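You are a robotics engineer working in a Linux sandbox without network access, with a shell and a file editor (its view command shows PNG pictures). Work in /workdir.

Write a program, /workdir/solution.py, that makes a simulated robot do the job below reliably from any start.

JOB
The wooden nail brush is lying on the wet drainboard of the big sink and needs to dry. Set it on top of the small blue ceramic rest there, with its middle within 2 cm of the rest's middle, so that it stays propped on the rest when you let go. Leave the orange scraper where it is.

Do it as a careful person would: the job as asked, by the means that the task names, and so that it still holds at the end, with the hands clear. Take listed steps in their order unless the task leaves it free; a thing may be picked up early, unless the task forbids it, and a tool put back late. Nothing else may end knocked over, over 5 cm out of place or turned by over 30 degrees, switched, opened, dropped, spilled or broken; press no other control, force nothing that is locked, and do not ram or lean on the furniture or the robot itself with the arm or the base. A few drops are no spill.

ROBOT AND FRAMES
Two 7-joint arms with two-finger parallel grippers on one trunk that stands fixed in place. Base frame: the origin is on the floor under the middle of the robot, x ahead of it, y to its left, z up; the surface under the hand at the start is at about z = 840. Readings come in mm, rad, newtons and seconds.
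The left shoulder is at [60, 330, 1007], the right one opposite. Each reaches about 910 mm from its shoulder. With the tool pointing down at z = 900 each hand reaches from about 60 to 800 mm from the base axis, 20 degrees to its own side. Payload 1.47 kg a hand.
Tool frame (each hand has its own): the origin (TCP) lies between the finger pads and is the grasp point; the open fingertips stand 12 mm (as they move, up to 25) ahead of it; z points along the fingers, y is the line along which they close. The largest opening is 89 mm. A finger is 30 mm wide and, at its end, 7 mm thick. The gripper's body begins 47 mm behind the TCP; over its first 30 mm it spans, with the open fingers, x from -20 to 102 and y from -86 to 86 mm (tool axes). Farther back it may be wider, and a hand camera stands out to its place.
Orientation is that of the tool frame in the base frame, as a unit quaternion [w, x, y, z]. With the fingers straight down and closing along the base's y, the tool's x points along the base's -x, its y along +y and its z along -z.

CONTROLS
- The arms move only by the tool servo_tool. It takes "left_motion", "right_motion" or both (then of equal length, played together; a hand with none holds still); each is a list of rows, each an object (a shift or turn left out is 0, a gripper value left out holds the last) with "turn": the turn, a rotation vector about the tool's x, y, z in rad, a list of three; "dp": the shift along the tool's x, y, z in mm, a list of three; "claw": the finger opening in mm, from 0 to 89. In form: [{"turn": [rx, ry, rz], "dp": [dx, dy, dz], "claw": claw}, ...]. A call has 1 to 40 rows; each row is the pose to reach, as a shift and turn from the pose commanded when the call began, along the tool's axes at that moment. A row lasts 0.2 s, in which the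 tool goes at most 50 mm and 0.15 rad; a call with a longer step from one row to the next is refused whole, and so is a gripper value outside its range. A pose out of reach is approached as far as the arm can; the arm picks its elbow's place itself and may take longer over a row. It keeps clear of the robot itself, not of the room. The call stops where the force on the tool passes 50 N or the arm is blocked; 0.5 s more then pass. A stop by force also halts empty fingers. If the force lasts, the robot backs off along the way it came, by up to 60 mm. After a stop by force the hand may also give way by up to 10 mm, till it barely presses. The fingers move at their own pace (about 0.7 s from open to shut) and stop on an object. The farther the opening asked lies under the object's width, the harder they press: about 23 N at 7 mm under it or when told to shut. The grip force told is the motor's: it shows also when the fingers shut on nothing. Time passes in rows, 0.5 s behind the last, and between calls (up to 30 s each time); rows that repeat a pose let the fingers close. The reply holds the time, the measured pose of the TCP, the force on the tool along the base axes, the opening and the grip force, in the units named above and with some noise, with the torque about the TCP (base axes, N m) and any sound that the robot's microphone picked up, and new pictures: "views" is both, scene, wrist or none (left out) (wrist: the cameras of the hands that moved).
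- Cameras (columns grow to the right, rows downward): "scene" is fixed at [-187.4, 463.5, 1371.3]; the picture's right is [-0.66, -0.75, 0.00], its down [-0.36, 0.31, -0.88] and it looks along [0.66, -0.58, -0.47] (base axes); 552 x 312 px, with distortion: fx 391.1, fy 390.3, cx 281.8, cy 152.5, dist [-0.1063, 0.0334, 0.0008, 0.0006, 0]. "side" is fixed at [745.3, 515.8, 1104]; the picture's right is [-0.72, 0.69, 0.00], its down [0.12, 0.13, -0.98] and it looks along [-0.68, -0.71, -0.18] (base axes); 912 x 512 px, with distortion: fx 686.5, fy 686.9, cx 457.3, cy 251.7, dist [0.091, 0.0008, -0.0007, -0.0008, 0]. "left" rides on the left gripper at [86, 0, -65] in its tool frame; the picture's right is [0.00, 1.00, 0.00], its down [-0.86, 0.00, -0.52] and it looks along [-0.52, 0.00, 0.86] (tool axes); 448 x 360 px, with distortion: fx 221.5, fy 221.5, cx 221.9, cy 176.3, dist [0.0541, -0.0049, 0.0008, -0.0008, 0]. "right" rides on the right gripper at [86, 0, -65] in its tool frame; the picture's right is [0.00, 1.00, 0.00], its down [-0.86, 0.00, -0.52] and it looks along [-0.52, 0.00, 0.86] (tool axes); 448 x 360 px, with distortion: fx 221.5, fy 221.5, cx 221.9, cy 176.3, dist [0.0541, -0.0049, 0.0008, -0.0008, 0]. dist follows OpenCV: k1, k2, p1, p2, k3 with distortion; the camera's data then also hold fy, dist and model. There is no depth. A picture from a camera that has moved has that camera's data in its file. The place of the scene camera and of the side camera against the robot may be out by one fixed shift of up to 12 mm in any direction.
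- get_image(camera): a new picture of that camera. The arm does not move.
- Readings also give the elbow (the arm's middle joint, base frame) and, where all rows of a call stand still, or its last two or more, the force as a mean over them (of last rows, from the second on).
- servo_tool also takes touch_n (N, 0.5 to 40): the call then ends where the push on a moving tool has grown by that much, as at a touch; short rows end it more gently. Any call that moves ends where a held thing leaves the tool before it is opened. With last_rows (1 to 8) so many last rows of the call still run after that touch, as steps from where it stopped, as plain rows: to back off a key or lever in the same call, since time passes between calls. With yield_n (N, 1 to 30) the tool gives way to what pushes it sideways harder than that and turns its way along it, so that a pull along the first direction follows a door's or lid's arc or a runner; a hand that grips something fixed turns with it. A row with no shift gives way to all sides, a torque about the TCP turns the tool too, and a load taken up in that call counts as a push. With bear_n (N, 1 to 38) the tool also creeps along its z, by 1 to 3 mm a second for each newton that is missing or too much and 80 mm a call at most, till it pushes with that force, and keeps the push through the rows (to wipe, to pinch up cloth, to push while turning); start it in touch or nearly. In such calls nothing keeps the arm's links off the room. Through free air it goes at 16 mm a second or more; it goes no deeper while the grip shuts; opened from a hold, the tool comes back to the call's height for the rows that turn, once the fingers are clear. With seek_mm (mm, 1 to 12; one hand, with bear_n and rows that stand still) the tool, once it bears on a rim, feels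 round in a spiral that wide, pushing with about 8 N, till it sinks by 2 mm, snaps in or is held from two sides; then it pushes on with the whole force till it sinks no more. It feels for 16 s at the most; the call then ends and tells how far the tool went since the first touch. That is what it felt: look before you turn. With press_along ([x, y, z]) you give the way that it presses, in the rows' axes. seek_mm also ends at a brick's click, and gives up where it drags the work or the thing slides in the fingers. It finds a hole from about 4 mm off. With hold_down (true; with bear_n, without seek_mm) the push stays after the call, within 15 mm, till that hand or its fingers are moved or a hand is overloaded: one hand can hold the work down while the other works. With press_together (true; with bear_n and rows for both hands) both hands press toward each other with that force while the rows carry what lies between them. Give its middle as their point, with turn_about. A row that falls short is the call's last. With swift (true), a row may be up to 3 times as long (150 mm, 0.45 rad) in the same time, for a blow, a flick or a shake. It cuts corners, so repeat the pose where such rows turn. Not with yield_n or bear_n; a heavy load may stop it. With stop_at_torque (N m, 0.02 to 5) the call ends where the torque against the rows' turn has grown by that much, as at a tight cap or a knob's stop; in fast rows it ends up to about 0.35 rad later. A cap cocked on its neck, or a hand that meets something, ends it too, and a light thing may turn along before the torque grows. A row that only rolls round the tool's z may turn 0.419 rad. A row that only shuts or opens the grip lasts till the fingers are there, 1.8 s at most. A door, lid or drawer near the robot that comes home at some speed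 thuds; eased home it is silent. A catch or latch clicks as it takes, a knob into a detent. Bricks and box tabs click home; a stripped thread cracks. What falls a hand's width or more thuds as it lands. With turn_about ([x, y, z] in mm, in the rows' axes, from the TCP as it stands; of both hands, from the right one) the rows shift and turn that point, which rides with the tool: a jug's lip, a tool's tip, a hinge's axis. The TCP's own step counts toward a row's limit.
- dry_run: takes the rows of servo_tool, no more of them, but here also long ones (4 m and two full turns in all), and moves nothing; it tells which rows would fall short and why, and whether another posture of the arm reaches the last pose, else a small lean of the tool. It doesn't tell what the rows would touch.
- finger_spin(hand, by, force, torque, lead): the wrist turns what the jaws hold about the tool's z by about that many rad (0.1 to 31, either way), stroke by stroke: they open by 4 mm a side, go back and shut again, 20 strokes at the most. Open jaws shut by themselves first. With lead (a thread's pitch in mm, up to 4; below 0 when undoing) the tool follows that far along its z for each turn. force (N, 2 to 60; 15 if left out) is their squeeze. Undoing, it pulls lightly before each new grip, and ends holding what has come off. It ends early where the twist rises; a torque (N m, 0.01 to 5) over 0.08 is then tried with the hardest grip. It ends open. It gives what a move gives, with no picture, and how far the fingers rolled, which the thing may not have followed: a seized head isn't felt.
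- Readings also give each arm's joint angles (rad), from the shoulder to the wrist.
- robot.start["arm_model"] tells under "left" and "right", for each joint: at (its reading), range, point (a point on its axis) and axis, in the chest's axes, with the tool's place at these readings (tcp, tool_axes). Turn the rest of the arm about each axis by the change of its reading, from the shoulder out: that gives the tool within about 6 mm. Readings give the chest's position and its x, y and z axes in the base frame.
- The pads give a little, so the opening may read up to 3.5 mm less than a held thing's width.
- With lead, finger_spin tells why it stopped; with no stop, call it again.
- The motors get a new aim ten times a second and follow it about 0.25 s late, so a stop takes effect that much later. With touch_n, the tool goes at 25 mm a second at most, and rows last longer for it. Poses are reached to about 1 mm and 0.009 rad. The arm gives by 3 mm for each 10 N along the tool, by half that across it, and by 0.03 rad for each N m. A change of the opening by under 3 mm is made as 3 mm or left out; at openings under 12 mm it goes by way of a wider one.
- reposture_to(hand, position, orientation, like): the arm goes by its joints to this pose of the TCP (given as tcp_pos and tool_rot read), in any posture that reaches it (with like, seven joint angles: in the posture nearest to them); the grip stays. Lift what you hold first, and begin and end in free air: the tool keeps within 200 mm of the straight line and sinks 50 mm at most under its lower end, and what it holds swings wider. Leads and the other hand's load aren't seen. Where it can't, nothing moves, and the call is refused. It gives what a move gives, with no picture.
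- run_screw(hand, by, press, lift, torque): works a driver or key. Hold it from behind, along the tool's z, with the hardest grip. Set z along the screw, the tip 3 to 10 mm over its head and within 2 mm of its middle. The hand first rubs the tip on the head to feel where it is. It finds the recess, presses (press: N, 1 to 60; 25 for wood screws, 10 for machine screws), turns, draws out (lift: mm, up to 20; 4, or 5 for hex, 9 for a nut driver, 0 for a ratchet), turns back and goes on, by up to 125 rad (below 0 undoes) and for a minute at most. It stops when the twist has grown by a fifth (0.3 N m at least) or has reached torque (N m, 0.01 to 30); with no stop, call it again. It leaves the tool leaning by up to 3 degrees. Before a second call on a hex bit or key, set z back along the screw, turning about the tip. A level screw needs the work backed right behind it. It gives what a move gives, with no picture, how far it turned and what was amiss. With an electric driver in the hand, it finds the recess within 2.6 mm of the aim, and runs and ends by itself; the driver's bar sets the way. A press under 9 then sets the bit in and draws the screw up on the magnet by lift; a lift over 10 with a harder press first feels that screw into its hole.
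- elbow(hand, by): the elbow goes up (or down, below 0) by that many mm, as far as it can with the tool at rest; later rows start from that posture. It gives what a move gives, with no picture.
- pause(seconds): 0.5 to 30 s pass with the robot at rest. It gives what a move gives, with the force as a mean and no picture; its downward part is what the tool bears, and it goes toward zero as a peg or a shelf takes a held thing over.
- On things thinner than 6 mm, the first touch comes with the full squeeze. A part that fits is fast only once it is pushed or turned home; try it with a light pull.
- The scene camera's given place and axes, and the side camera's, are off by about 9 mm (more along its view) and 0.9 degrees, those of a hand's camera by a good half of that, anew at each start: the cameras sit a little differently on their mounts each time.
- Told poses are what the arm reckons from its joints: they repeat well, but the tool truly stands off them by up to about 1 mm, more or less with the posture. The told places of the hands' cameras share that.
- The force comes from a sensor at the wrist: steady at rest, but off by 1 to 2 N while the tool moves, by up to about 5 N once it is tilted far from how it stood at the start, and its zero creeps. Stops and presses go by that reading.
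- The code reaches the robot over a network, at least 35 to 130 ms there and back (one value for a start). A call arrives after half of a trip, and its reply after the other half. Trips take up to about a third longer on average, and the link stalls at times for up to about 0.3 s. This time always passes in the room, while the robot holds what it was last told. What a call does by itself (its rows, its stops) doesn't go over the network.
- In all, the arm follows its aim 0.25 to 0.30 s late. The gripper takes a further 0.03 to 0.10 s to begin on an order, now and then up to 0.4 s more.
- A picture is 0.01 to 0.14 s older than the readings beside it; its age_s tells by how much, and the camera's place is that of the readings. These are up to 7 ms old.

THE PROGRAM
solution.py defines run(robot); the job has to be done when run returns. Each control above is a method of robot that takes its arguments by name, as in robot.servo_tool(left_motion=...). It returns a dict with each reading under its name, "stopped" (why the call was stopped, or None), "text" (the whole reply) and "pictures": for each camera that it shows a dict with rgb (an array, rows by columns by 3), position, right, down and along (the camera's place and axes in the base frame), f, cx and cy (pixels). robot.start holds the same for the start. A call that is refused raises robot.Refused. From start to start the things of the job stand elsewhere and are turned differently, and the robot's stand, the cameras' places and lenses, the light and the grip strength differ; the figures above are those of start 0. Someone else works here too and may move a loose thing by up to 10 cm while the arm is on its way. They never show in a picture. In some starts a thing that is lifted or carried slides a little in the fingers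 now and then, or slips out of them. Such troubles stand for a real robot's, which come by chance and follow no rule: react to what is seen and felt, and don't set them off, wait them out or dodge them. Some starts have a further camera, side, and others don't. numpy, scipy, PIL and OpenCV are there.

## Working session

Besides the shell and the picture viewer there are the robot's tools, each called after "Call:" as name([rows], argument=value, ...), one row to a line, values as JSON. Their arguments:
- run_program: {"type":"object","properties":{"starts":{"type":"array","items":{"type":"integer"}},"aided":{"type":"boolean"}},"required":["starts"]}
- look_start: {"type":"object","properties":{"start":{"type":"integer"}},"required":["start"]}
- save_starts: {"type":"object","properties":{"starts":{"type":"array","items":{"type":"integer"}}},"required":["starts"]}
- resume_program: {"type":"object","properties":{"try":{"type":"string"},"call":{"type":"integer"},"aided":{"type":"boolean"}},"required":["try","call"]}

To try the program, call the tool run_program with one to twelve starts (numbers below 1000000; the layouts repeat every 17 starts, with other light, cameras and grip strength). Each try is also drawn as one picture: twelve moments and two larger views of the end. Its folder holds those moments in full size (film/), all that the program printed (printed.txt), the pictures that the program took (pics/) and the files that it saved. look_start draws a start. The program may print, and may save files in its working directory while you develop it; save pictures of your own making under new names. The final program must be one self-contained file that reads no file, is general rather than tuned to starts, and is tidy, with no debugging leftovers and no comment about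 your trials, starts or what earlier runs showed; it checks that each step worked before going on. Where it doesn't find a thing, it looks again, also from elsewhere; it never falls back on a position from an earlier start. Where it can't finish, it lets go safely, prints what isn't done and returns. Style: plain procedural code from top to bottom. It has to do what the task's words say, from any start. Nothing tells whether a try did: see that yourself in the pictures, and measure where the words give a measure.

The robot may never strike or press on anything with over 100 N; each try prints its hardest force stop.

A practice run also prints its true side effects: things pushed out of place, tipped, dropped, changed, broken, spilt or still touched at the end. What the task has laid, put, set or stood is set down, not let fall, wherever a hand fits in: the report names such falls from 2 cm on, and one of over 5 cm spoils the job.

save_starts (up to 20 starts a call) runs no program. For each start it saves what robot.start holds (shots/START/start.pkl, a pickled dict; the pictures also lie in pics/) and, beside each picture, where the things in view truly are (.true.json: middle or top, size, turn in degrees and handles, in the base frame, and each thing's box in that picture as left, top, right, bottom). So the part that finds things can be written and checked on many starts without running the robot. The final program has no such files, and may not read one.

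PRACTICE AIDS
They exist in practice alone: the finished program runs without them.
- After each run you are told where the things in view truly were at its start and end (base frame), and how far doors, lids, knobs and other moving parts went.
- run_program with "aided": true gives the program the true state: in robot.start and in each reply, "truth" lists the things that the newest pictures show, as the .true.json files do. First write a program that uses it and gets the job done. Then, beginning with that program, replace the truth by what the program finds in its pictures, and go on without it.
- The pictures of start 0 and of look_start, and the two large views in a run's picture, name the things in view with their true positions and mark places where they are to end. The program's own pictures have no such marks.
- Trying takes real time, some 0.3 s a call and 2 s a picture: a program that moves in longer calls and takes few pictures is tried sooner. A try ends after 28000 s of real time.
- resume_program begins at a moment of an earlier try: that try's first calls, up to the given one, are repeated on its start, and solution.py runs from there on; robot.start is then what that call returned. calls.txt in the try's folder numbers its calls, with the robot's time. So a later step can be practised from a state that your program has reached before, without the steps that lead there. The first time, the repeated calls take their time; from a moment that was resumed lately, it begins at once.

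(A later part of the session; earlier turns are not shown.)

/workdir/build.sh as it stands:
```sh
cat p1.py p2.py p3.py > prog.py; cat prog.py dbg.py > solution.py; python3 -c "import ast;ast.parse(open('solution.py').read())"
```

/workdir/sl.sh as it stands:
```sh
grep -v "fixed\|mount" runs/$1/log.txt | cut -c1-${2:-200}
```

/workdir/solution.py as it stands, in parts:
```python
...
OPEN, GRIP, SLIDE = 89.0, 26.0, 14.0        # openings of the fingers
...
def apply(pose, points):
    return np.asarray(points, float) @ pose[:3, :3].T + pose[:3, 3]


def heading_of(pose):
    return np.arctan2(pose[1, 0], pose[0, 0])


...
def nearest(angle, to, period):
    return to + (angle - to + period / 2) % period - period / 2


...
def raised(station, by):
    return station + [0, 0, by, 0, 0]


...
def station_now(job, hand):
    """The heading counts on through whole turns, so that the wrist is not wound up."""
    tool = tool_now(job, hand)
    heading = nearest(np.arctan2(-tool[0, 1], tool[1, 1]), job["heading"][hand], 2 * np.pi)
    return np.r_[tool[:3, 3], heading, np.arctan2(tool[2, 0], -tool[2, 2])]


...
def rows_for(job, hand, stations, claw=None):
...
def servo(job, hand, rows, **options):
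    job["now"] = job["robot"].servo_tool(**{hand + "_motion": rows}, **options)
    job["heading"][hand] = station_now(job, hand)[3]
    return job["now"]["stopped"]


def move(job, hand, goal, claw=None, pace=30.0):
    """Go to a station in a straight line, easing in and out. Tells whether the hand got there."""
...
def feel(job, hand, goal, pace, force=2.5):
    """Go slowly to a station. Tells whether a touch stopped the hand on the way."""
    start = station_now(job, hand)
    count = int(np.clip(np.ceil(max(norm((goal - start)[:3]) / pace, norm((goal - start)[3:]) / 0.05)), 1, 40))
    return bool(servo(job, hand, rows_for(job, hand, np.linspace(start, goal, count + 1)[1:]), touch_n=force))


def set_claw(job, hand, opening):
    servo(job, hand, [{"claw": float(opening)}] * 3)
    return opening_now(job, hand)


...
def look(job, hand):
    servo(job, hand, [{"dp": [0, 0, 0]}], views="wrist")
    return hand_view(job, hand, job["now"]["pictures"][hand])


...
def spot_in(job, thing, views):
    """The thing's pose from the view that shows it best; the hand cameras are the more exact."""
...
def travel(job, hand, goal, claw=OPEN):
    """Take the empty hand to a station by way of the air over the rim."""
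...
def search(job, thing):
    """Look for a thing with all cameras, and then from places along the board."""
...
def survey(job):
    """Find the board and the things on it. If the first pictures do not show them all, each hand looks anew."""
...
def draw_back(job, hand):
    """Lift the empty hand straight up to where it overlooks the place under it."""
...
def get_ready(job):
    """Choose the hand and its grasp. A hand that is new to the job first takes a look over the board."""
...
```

View /workdir/runs/042_start188885/film.png

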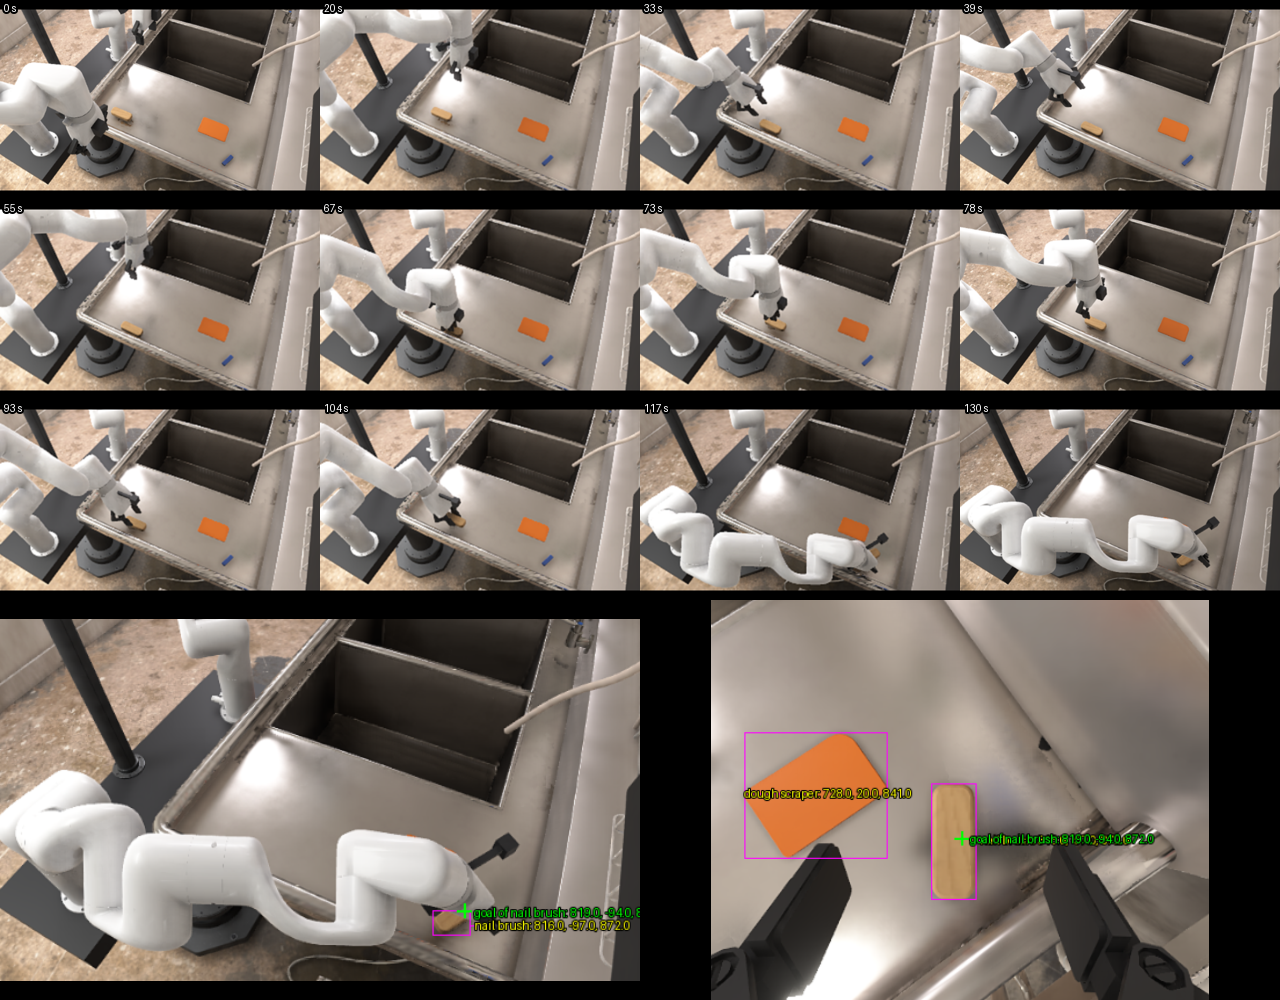

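```bash
cd /workdir && cat > stage.py <<'EOF'

# ---- practice staging: push the brush somewhere awkward, then run the job afresh
TARGETS={(350,-95):(112,-375),(659,-110):(400,-375),(333,-35):(26,-375),(284,230):(26,-45),(337,-1):(150,-327),
         (524,145):(244,-13),(537,110):(60,-375),(421,97):(150,-104),(509,35):(140,-375),(428,181):(170,-112)}
_job=do_job
def do_job(job):
    survey(job)
    b=[t for t in job['now']['truth'] if t['name']=='nail brush']
    c=job['brush'][:2,3]; key=min(TARGETS,key=lambda k:norm(c-k)); hand,hold,grasp=get_ready(job)
    for _ in range(4):
        top=np.r_[job['brush'][:2,3],840+33.4+24,nearest(heading_of(job['brush']),grasp[3],np.pi),0]
        travel(job,hand,raised(top,100)); job['brush']=spot_in(job,'brush',[look(job,hand)])
        if job['brush'] is None: search(job,'brush'); continue
        top[:2]=job['brush'][:2,3]
        move(job,hand,raised(top,25),SLIDE,pace=10); p=spot_in(job,'brush',[look(job,hand)])
        if p is not None and norm(p[:2,3]-top[:2])>15: job['brush']=p; set_claw(job,hand,OPEN); continue
        if feel(job,hand,raised(top,-8),pace=2,force=3):
            here=station_now(job,hand); goal=here.copy(); goal[:2]=apply(job['board'],[*TARGETS[key],0])[:2]
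            servo(job,hand,rows_for(job,hand,np.linspace(here,goal,38)),bear_n=5)
            break
        draw_back(job,hand); search(job,'brush')
    draw_back(job,hand); look(job,hand)
    print('STAGED',[(np.round(apply(inv(job['board']),t['centre'])).tolist(),t['yaw'],t['tilt']) for t in job['now']['truth'] if t['name'] in('nail brush','chopstick rest')])
    job['brush']=None
    globals()['survey']=lambda job:True
    return _job(job)
EOF
sh build.sh && cat stage.py >> solution.py; python3 -c "print([17*400+l for l in (15,9,0,5,12,7,14,10,3,16)])"
```

```text
[6815, 6809, 6800, 6805, 6812, 6807, 6814, 6810, 6803, 6816]
```

Call:
run_program(starts=[6815,6809,6800,6805,6812,6807,6814,6810,6803,6816], aided=true)

```text
start 6815: the program ran to its end; ended at 381 s after 201 calls; force stops 0; side effects: none; picture: runs/043_start6815/film.png
truly, at the start (base frame, mm): nail brush middle [350.0, -95.0, 857.0], turned 180.0 degrees; chopstick rest middle [819.0, -94.0, 847.0], turned -115.0 degrees
truly, at the end (base frame, mm): nail brush middle [357.0, -153.0, 857.0], turned -178.0 degrees; chopstick rest middle [819.0, -94.0, 847.0], turned -115.0 degrees; dough scraper middle [728.0, 20.0, 841.0], turned 180.0 degrees
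STAGED [([113.0, -375.0, 17.0], -178.0, 0), ([575.0, -321.0, 7.0], -115.0, 0)]
The brush lies too near the rim; sliding it clear.
The brush lies too near the rim; sliding it clear.
The brush lies too near the rim; sliding it clear.
The brush lies too near the rim; sliding it clear.
The brush lies too near the rim; sliding it clear.
The brush lies too near the rim; sliding it clear.
The brush lies too near the rim; sliding it clear.
The brush lies too near the rim; sliding it clear.
The brush lies too near the rim; sliding it clear.
The brush lies too near the rim; sliding it clear.
The brush lies too near the rim; sliding it clear.
The brush lies too near the rim; sliding it clear.
The brush lies too near the rim; sliding it clear.
The brush lies too near the rim; sliding it clear.
The brush lies too near the rim; sliding it clear.
Not done: the brush could not be set on the rest.

start 6809: the program ran to its end; ended at 129 s after 61 calls; force stops 0; side effects: none; picture: runs/043_start6809/film.png
truly, at the start (base frame, mm): nail brush middle [659.0, -110.0, 857.0], turned 180.0 degrees; chopstick rest middle [428.0, -145.0, 847.0], turned -36.0 degrees; dough scraper middle [683.0, -30.0, 841.0], turned 180.0 degrees
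truly, at the end (base frame, mm): nail brush middle [428.0, -145.0, 872.0], turned 145.0 degrees; chopstick rest middle [428.0, -145.0, 847.0], turned -36.0 degrees; dough scraper middle [683.0, -30.0, 841.0], turned 180.0 degrees
truly, parts that move: hand sink hot tap turns from 0 (shut) to 80 (open) degrees: 0 at the start, 0 to 0 on the way, 0 at the end
STAGED [([401.0, -374.0, 17.0], 179.0, 0), ([149.0, -318.0, 7.0], -36.0, 0)]
The brush lies too near the rim; sliding it clear.
The brush lies on the rest.

start 6800: the program ran to its end; ended at 131 s after 67 calls; force stops 0; side effects: none; picture: runs/043_start6800/film.png
truly, at the start (base frame, mm): nail brush middle [333.0, -35.0, 857.0], turned 180.0 degrees; chopstick rest middle [359.0, 134.0, 847.0], turned -17.0 degrees; dough scraper middle [549.0, 20.0, 841.0], turned 180.0 degrees
truly, at the end (base frame, mm): nail brush middle [359.0, 133.0, 872.0], turned 162.0 degrees; chopstick rest middle [359.0, 134.0, 847.0], turned -17.0 degrees; dough scraper middle [549.0, 20.0, 841.0], turned 180.0 degrees
STAGED [([27.0, -373.0, 17.0], 180.0, 0), ([77.0, -90.0, 7.0], -17.0, 0)]
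The brush lies too near the rim; sliding it clear.
The brush lies on the rest.

start 6805: the program ran to its end; ended at 267 s after 214 calls; force stops 0; side effects: none; picture: runs/043_start6805/film.png
truly, at the start (base frame, mm): nail brush middle [284.0, 230.0, 857.0], turned 180.0 degrees; chopstick rest middle [309.0, 167.0, 847.0], turned 4.0 degrees; dough scraper middle [570.0, 212.0, 841.0], turned 180.0 degrees
truly, at the end (base frame, mm): nail brush middle [309.0, 166.0, 872.0], turned 124.0 degrees; chopstick rest middle [309.0, 167.0, 847.0], turned 4.0 degrees; dough scraper middle [570.0, 212.0, 841.0], turned 180.0 degrees
STAGED [([30.0, -47.0, 17.0], -180.0, 0), ([71.0, -107.0, 7.0], 4.0, 0)]
The rest is not in sight; looking for it.
The rest is not in sight; looking for it.
The rest is not in sight; looking for it.
The rest is not in sight; looking for it.
The rest is not in sight; looking for it.
The rest is not in sight; looking for it.
Setting the brush down again.
The rest is not in sight; looking for it.
The rest is not in sight; looking for it.
The rest is not in sight; looking for it.
The rest is not in sight; looking for it.
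The rest is not in sight; looking for it.
The rest is not in sight; looking for it.
Setting the brush down again.
The rest is not in sight; looking for it.
The brush lies on the rest.

start 6812: the program ran to its end; ended at 132 s after 77 calls; force stops 0; side effects: none; picture: runs/043_start6812/film.png
truly, at the start (base frame, mm): nail brush middle [337.0, -1.0, 857.0], turned -180.0 degrees; chopstick rest middle [386.0, -187.0, 847.0], turned 6.0 degrees; dough scraper middle [481.0, -30.0, 841.0], turned 180.0 degrees
truly, at the end (base frame, mm): nail brush middle [390.0, -183.0, 872.0], turned 165.0 degrees; chopstick rest middle [386.0, -188.0, 847.0], turned 6.0 degrees; dough scraper middle [481.0, -30.0, 841.0], turned 180.0 degrees
STAGED [([148.0, -325.0, 17.0], 180.0, 0), ([139.0, -369.0, 7.0], 6.0, 0)]
The brush does not stay put; taking hold of it again.
The brush does not stay put; taking hold of it again.
The brush lies on the rest.

start 6807: the program ran to its end; ended at 102 s after 49 calls; force stops 0; side effects: none; picture: runs/043_start6807/film.png
truly, at the start (base frame, mm): nail brush middle [524.0, 145.0, 857.0], turned 180.0 degrees; chopstick rest middle [525.0, -126.0, 847.0], turned -1.0 degrees; dough scraper middle [581.0, -30.0, 841.0], turned 180.0 degrees
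truly, at the end (base frame, mm): nail brush middle [527.0, -126.0, 872.0], turned 179.0 degrees; chopstick rest middle [525.0, -126.0, 847.0], turned -1.0 degrees; dough scraper middle [581.0, -30.0, 841.0], turned 180.0 degrees
truly, parts that move: sanitize bay drain poppet slides from 0 (shut) to 22 (open) mm: -0 at the start, -0 to -0 on the way, -0 at the end
STAGED [([248.0, -24.0, 17.0], 180.0, 0), ([252.0, -298.0, 7.0], -1.0, 0)]
The brush lies on the rest.

start 6814: the program ran to its end; ended at 167 s after 80 calls; force stops 0; side effects: none; picture: runs/043_start6814/film.png
truly, at the start (base frame, mm): nail brush middle [537.0, 110.0, 857.0], turned 135.0 degrees; chopstick rest middle [501.0, -132.0, 847.0], turned 75.0 degrees
truly, at the end (base frame, mm): nail brush middle [508.0, -121.0, 872.0], turned 136.0 degrees; chopstick rest middle [501.0, -132.0, 847.0], turned 75.0 degrees; dough scraper middle [797.0, -9.0, 841.0], turned 135.0 degrees; hand sink hot tap middle [632.0, -703.0, 952.0], turned to 0.0 degrees (shut 0.0, open 80.0)
truly, parts that move: hand sink hot tap turns from 0 (shut) to 80 (open) degrees: 0 at the start, 0 to 0 on the way, 0 at the end
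STAGED [([61.0, -372.0, 17.0], 135.0, 0), ([200.0, -372.0, 7.0], 75.0, 0)]
The brush lies too near the rim; sliding it clear.
The brush has slipped out of the fingers; looking for it.
The brush lies on the rest.

start 6810: the program ran to its end; ended at 87 s after 47 calls; force stops 0; side effects: none; picture: runs/043_start6810/film.png
truly, at the start (base frame, mm): nail brush middle [421.0, 97.0, 857.0], turned -180.0 degrees; chopstick rest middle [310.0, 63.0, 847.0], turned 17.0 degrees; dough scraper middle [464.0, -30.0, 841.0], turned 180.0 degrees
truly, at the end (base frame, mm): nail brush middle [303.0, 61.0, 872.0], turned -165.0 degrees; chopstick rest middle [304.0, 61.0, 847.0], turned 16.0 degrees; dough scraper middle [464.0, -30.0, 841.0], turned 180.0 degrees
STAGED [([152.0, -102.0, 17.0], 179.0, 0), ([80.0, -114.0, 7.0], 16.0, 0)]
The brush lies on the rest.

start 6803: the program ran to its end; ended at 131 s after 66 calls; force stops 0; side effects: none; picture: runs/043_start6803/film.png
truly, at the start (base frame, mm): nail brush middle [509.0, 35.0, 857.0], turned 180.0 degrees; chopstick rest middle [294.0, -130.0, 847.0], turned -79.0 degrees; dough scraper middle [570.0, 144.0, 841.0], turned 180.0 degrees
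truly, at the end (base frame, mm): nail brush middle [292.0, -124.0, 872.0], turned -179.0 degrees; chopstick rest middle [294.0, -130.0, 847.0], turned -79.0 degrees; dough scraper middle [570.0, 144.0, 841.0], turned 180.0 degrees
STAGED [([142.0, -374.0, 17.0], 180.0, 0), ([61.0, -353.0, 7.0], -79.0, 0)]
The brush lies too near the rim; sliding it clear.
The brush lies on the rest.

start 6816: the program ran to its end; ended at 96 s after 48 calls; force stops 0; side effects: none; picture: runs/043_start6816/film.png
truly, at the start (base frame, mm): nail brush middle [428.0, 181.0, 857.0], turned 180.0 degrees; chopstick rest middle [377.0, 64.0, 847.0], turned -104.0 degrees; dough scraper middle [570.0, -74.0, 841.0], turned 180.0 degrees
truly, at the end (base frame, mm): nail brush middle [377.0, 64.0, 872.0], turned -104.0 degrees; chopstick rest middle [377.0, 64.0, 847.0], turned -104.0 degrees; dough scraper middle [570.0, -74.0, 841.0], turned 180.0 degrees
STAGED [([169.0, -110.0, 17.0], 180.0, 0), ([134.0, -159.0, 7.0], -104.0, 0)]
The brush lies on the rest.
```

```bash
cd /workdir && sh sl.sh 043_start6815 200 | sed -n '14,34p'; grep -m2 stopped runs/043_start6815/log.txt | tail -1; echo; sh sl.sh 043_start6805 170 | sed -n '/STAGED/,$p' | grep -v "fixed None" | sed -n '1,42p'; echo; sh sl.sh 043_start6812 170 | sed -n '/pick_up True/,$p'
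```

```text
   [47.0] stopped: stopped in row 14 (right hand): the force on the tool changed by as much as was asked; the commanded pose now  [317.6  -30.7  899.2   -3.11   0.01]
STAGED [([113.0, -375.0, 17.0], -178.0, 0), ([575.0, -321.0, 7.0], -115.0, 0)]
    spot_brush hand None q0.00
    spot_brush hand [ 366.1 -154.2  880.4] h1.1 roll1.1 pitch17.2 ERR [ 9.1 -1.2 23.4] -0.9 truetilt 0 q0.80
[63.1] search True
[63.1] get_ready ('right', array([ 358.58, -154.35,  898.91,   -3.12,    0.62]), array([-4.6,  0. , 19.5]))
    spot_brush hand [ 356.5 -153.1  865.4] h0.7 roll1.3 pitch18.1 ERR [-0.5 -0.1  8.4] -1.3 truetilt 0 q0.91
    spot_rest hand None q0.00
The brush lies too near the rim; sliding it clear.
   [79.5] stopped: stopped in row 19 (right hand): the force on the tool changed by as much as was asked; the commanded pose now  [ 356.1  -153.    909.5    -3.13   -0.  ]
[79.5] slide_clear None
[79.5] pick_up False
    spot_brush hand None q0.00
    spot_brush hand [ 365.5 -154.6  879. ] h0.9 roll2.1 pitch16.3 ERR [ 8.5 -1.6 22. ] -1.1 truetilt 0 q0.80
[86.1] search True
[86.1] get_ready ('right', array([ 357.91, -154.7 ,  897.51,   -3.13,    0.62]), array([-4.6,  0. , 19.5]))
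    spot_brush hand [ 356.4 -153.4  866. ] h0.8 roll1.6 pitch18.6 ERR [-0.6 -0.4  9. ] -1.2 truetilt 0 q0.89
    spot_rest hand None q0.00
The brush lies too near the rim; sliding it clear.
   [101.2] stopped: stopped in row 19 (right hand): the force on the tool changed by as much as was asked; the commanded pose now  [ 356.3  -153.2   909.8    -3.13    0.01]
[101.2] slide_clear None
   [79.5] stopped: stopped in row 19 (right hand): the force on the tool changed by as much as was asked; the commanded pose now  [ 356.1  -153.    909.5    -3.13   -0.  ]

STAGED [([30.0, -47.0, 17.0], -180.0, 0), ([71.0, -107.0, 7.0], 4.0, 0)]
    spot_brush hand [257.5 249.  852. ] h1.0 roll-179.7 pitch1.8 ERR [-10.5  22.   -5. ] 1.0 truetilt 0 q0.49
    spot_brush hand [268.4 227.1 856.2] h0.2 roll-0.1 pitch0.1 ERR [ 0.4  0.1 -0.8] 0.2 truetilt 0 q0.91
[42.3] search True
    unreachable [308.7  167.12 885.69   0.07  -0.  ]
    unreachable [308.7  167.12 885.69  -3.07  -0.  ]
    unreachable [308.7  167.12 885.69   0.25  -0.  ]
    unreachable [308.7  167.12 885.69  -0.1   -0.  ]
    unreachable [308.7  167.12 885.69   0.42  -0.  ]
    unreachable [308.7  167.12 885.69  -3.07  -0.  ]
    unreachable [308.7  167.12 885.69   0.6   -0.  ]
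    unreachable [308.7  167.12 885.69  -0.28  -0.  ]
    unreachable [308.7  167.12 885.69  -3.24  -0.  ]
    unreachable [308.7  167.12 885.69  -4.11  -0.  ]
    unreachable [308.7  167.12 885.69  -0.45  -0.  ]
    unreachable [308.7  167.12 885.69  -3.59  -0.  ]
    unreachable [311.91 167.36 888.65   0.07   0.25]
    unreachable [308.7  167.12 885.69  -3.24  -0.  ]
    unreachable [308.7  167.12 885.69  -0.62  -0.  ]
    unreachable [308.7  167.12 885.69  -4.11  -0.  ]
    unreachable [308.7  167.12 885.69  -3.59  -0.  ]
    unreachable [311.82 167.91 888.65   0.25   0.25]
    unreachable [308.7  167.12 885.69   0.77  -0.  ]
    unreachable [311.9  166.8  888.65  -0.1    0.25]
    unreachable [308.7  167.12 885.69  -3.42  -0.  ]
    unreachable [308.7  167.12 885.69  -0.8   -0.  ]
    unreachable [308.7  167.12 885.69  -4.29  -0.  ]
    unreachable [308.7  167.12 885.69   0.07  -0.  ]
    unreachable [308.7  167.12 885.69  -2.72  -0.  ]
    unreachable [308.7  167.12 885.69  -2.2   -0.  ]
    unreachable [308.7  167.12 885.69  -2.72  -0.  ]
    unreachable [308.7  167.12 885.69  -2.89  -0.  ]
    unreachable [308.7  167.12 885.69  -0.97  -0.  ]
    unreachable [308.7  167.12 885.69  -3.77  -0.  ]
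    unreachable [308.7  167.12 885.69  -3.42  -0.  ]
    unreachable [311.79 166.25 888.65  -0.28   0.25]
    unreachable [305.5  167.44 888.65  -3.24   0.25]
    unreachable [308.7  167.12 885.69   0.25  -0.  ]
    unreachable [308.7  167.12 885.69  -2.02  -0.  ]
    unreachable [308.7  167.12 885.69  -0.1   -0.  ]
    unreachable [308.7  167.12 885.69  -1.15  -0.  ]
    unreachable [308.7  167.12 885.69  -2.89  -0.  ]

[73.1] pick_up True
[73.1] choose_placing (array([ 360.37, -175.01,  888.19,   -0.25,    0.03]), 'room', array([-2.2]), 'off', array([ 6. ,  3. , 31.4]), 'phi', -20)
    route [[364.0, -143.0, 904.0], [431.0, -138.0, 904.0]]
[76.2] carry True [ 431.1  -138.5   903.5    -0.25    0.03]
    hold True [-35.2  -0.1  17. ] pitch 2.9 w 35.6 [ 464.8 -146.7  885.9] h-13.8 roll-0.0 pitch1.2 ERR [ 3.8 -1.7 -3.1] 0.2 truetilt 1
    spot_rest hand [ 385.8 -186.6  840.2] h5.6 roll0.0 pitch0.0 ERR [-0.2  0.4  0.5] -0.4 truetilt 0 q0.80
[77.0] choose_placing (array([ 358.27, -174.4 ,  890.36,   -0.25,    0.05]), 'room', array([-1.7]), 'off', array([ 6. ,  3. , 31.4]), 'phi', -20)
    route [[431.0, -138.0, 906.0], [358.0, -174.0, 906.0]]
[79.4] carry True [ 357.5  -174.5   905.6    -0.25    0.05]
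    hold True [-34.7  -0.3  16.5] pitch 2.6 w 35.6 [ 390.5 -183.2  887.8] h-14.0 roll-0.3 pitch-0.3 ERR [ 2.5 -1.2 -2.2] 0.0 truetilt 3
    spot_rest hand None q0.00
   [85.5] stopped: stopped in row 12 (left hand): the force on the tool changed by as much as was asked; the commanded pose now l [ 358.8  -174.5   888.7    -0.25    0.04
    hold True [-35.2  -0.3  16.8] pitch 2.8 w 35.6 [ 392.1 -183.5  870.6] h-13.8 roll-0.3 pitch0.0 ERR [ 3.1 -1.5 -2.4] 0.2 truetilt 3
[86.3] lower_onto_rest True
    follow [ 388.4 -182.1  871.6] h-14.5 roll-0.8 pitch1.1 ERR [ 0.4 -1.1 -0.4] 0.5 truetilt 0
The brush does not stay put; taking hold of it again.
[90.0] let_go False
[90.0] choose_placing (array([ 358.38, -174.22,  890.1 ,   -0.25,    0.05]), 'room', array([-1.6]), 'off', array([ 6. ,  3. , 31.4]), 'phi', -20)
    route [[359.0, -175.0, 906.0], [399.0, -122.0, 906.0], [451.0, -162.0, 906.0]]
[94.1] carry True [ 450.8  -162.4   906.3    -0.25    0.04]
    hold True [-34.1  -0.2  17.6] pitch 6.0 w 35.6 [ 482.6 -170.5  887.1] h-13.6 roll0.0 pitch3.5 ERR [ 3.6 -1.5 -2.9] 0.4 truetilt 1
    spot_rest hand [ 387.  -187.7  839.4] h5.5 roll-0.0 pitch-0.0 ERR [ 1.  -0.7 -0.3] -0.5 truetilt 0 q0.97
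[94.9] choose_placing (array([ 361.73, -175.91,  891.87,   -0.25,    0.1 ]), 'room', array([-2.6]), 'off', array([ 6. ,  3. , 31.4]), 'phi', -20)
    route [[450.0, -162.0, 908.0], [399.0, -125.0, 908.0], [362.0, -176.0, 908.0]]
[98.1] carry True [ 360.8  -176.6   908.2    -0.25    0.1 ]
    hold True [-33.7  -0.3  17.3] pitch 5.8 w 35.6 [ 391.9 -184.5  887.5] h-13.8 roll-0.2 pitch0.1 ERR [ 2.9 -1.5 -2.5] 0.2 truetilt 3
    spot_rest hand None q0.00
   [103.8] stopped: stopped in row 10 (left hand): the force on the tool changed by as much as was asked; the commanded pose now l [ 362.3  -176.4   891.6    -0.25    0.1
    hold True [-33.3  -0.2  17. ] pitch 5.4 w 35.6 [ 392.6 -184.4  871.2] h-13.8 roll0.1 pitch-0.6 ERR [ 2.6 -1.4 -1.8] 0.2 truetilt 3
[104.6] lower_onto_rest True
    follow [ 389.4 -183.5  871.8] h-14.6 roll-0.3 pitch1.0 ERR [ 0.4 -0.5 -0.2] 0.4 truetilt 0
The brush does not stay put; taking hold of it again.
[108.4] let_go False
[108.4] choose_placing (array([ 362.21, -176.  ,  890.85,   -0.25,    0.09]), 'room', array([-2.7]), 'off', array([ 6. ,  3. , 31.4]), 'phi', -20)
    route [[362.0, -176.0, 907.0], [432.0, -139.0, 907.0]]
[111.0] carry True [ 431.9  -139.6   908.1    -0.25    0.09]
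    hold True [-31.2  -0.3  17.8] pitch 8.0 w 36.0 [ 460.4 -146.8  886.4] h-14.3 roll0.2 pitch2.6 ERR [ 1.4 -0.8 -1.6] 0.7 truetilt 1
    spot_rest hand [ 386.2 -187.9  840.2] h5.7 roll-0.0 pitch0.0 ERR [0.2 0.1 0.5] -0.3 truetilt 0 q0.80
[111.8] choose_placing (array([ 364.42, -176.96,  893.55,   -0.25,    0.14]), 'room', array([-3.]), 'off', array([ 6. ,  3. , 31.4]), 'phi', -20)
    route [[432.0, -139.0, 910.0], [364.0, -177.0, 910.0]]
[114.0] carry True [ 364.7  -177.6   909.7    -0.25    0.14]
    hold True [-31.4  -0.3  18. ] pitch 8.1 w 36.0 [ 392.1 -185.3  887.4] h-14.3 roll-0.4 pitch0.3 ERR [ 2.1 -1.3 -1.6] 0.7 truetilt 2
    spot_rest hand None q0.00
   [120.1] stopped: stopped in row 12 (left hand): the force on the tool changed by as much as was asked; the commanded pose now l [ 364.8  -177.4   893.2    -0.25    0.1
    hold True [-31.2  -0.3  17.8] pitch 8.0 w 36.0 [ 392.4 -184.8  871.3] h-14.3 roll-0.4 pitch0.2 ERR [ 1.4 -0.8 -1.7] 0.7 truetilt 2
[121.0] lower_onto_rest True
    follow [ 390.6 -183.9  871.9] h-15.3 roll0.8 pitch0.8 ERR [ 0.6 -0.9 -0.1] -0.3 truetilt 0
[123.2] let_go True
    spot_brush hand [ 390.8 -183.5  872. ] h-15.4 roll1.2 pitch0.1 ERR [ 0.8 -0.5  0. ] -0.4 truetilt 0 q0.94
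    spot_rest hand None q0.00
[128.4] stays_on_rest True
The brush lies on the rest.
```

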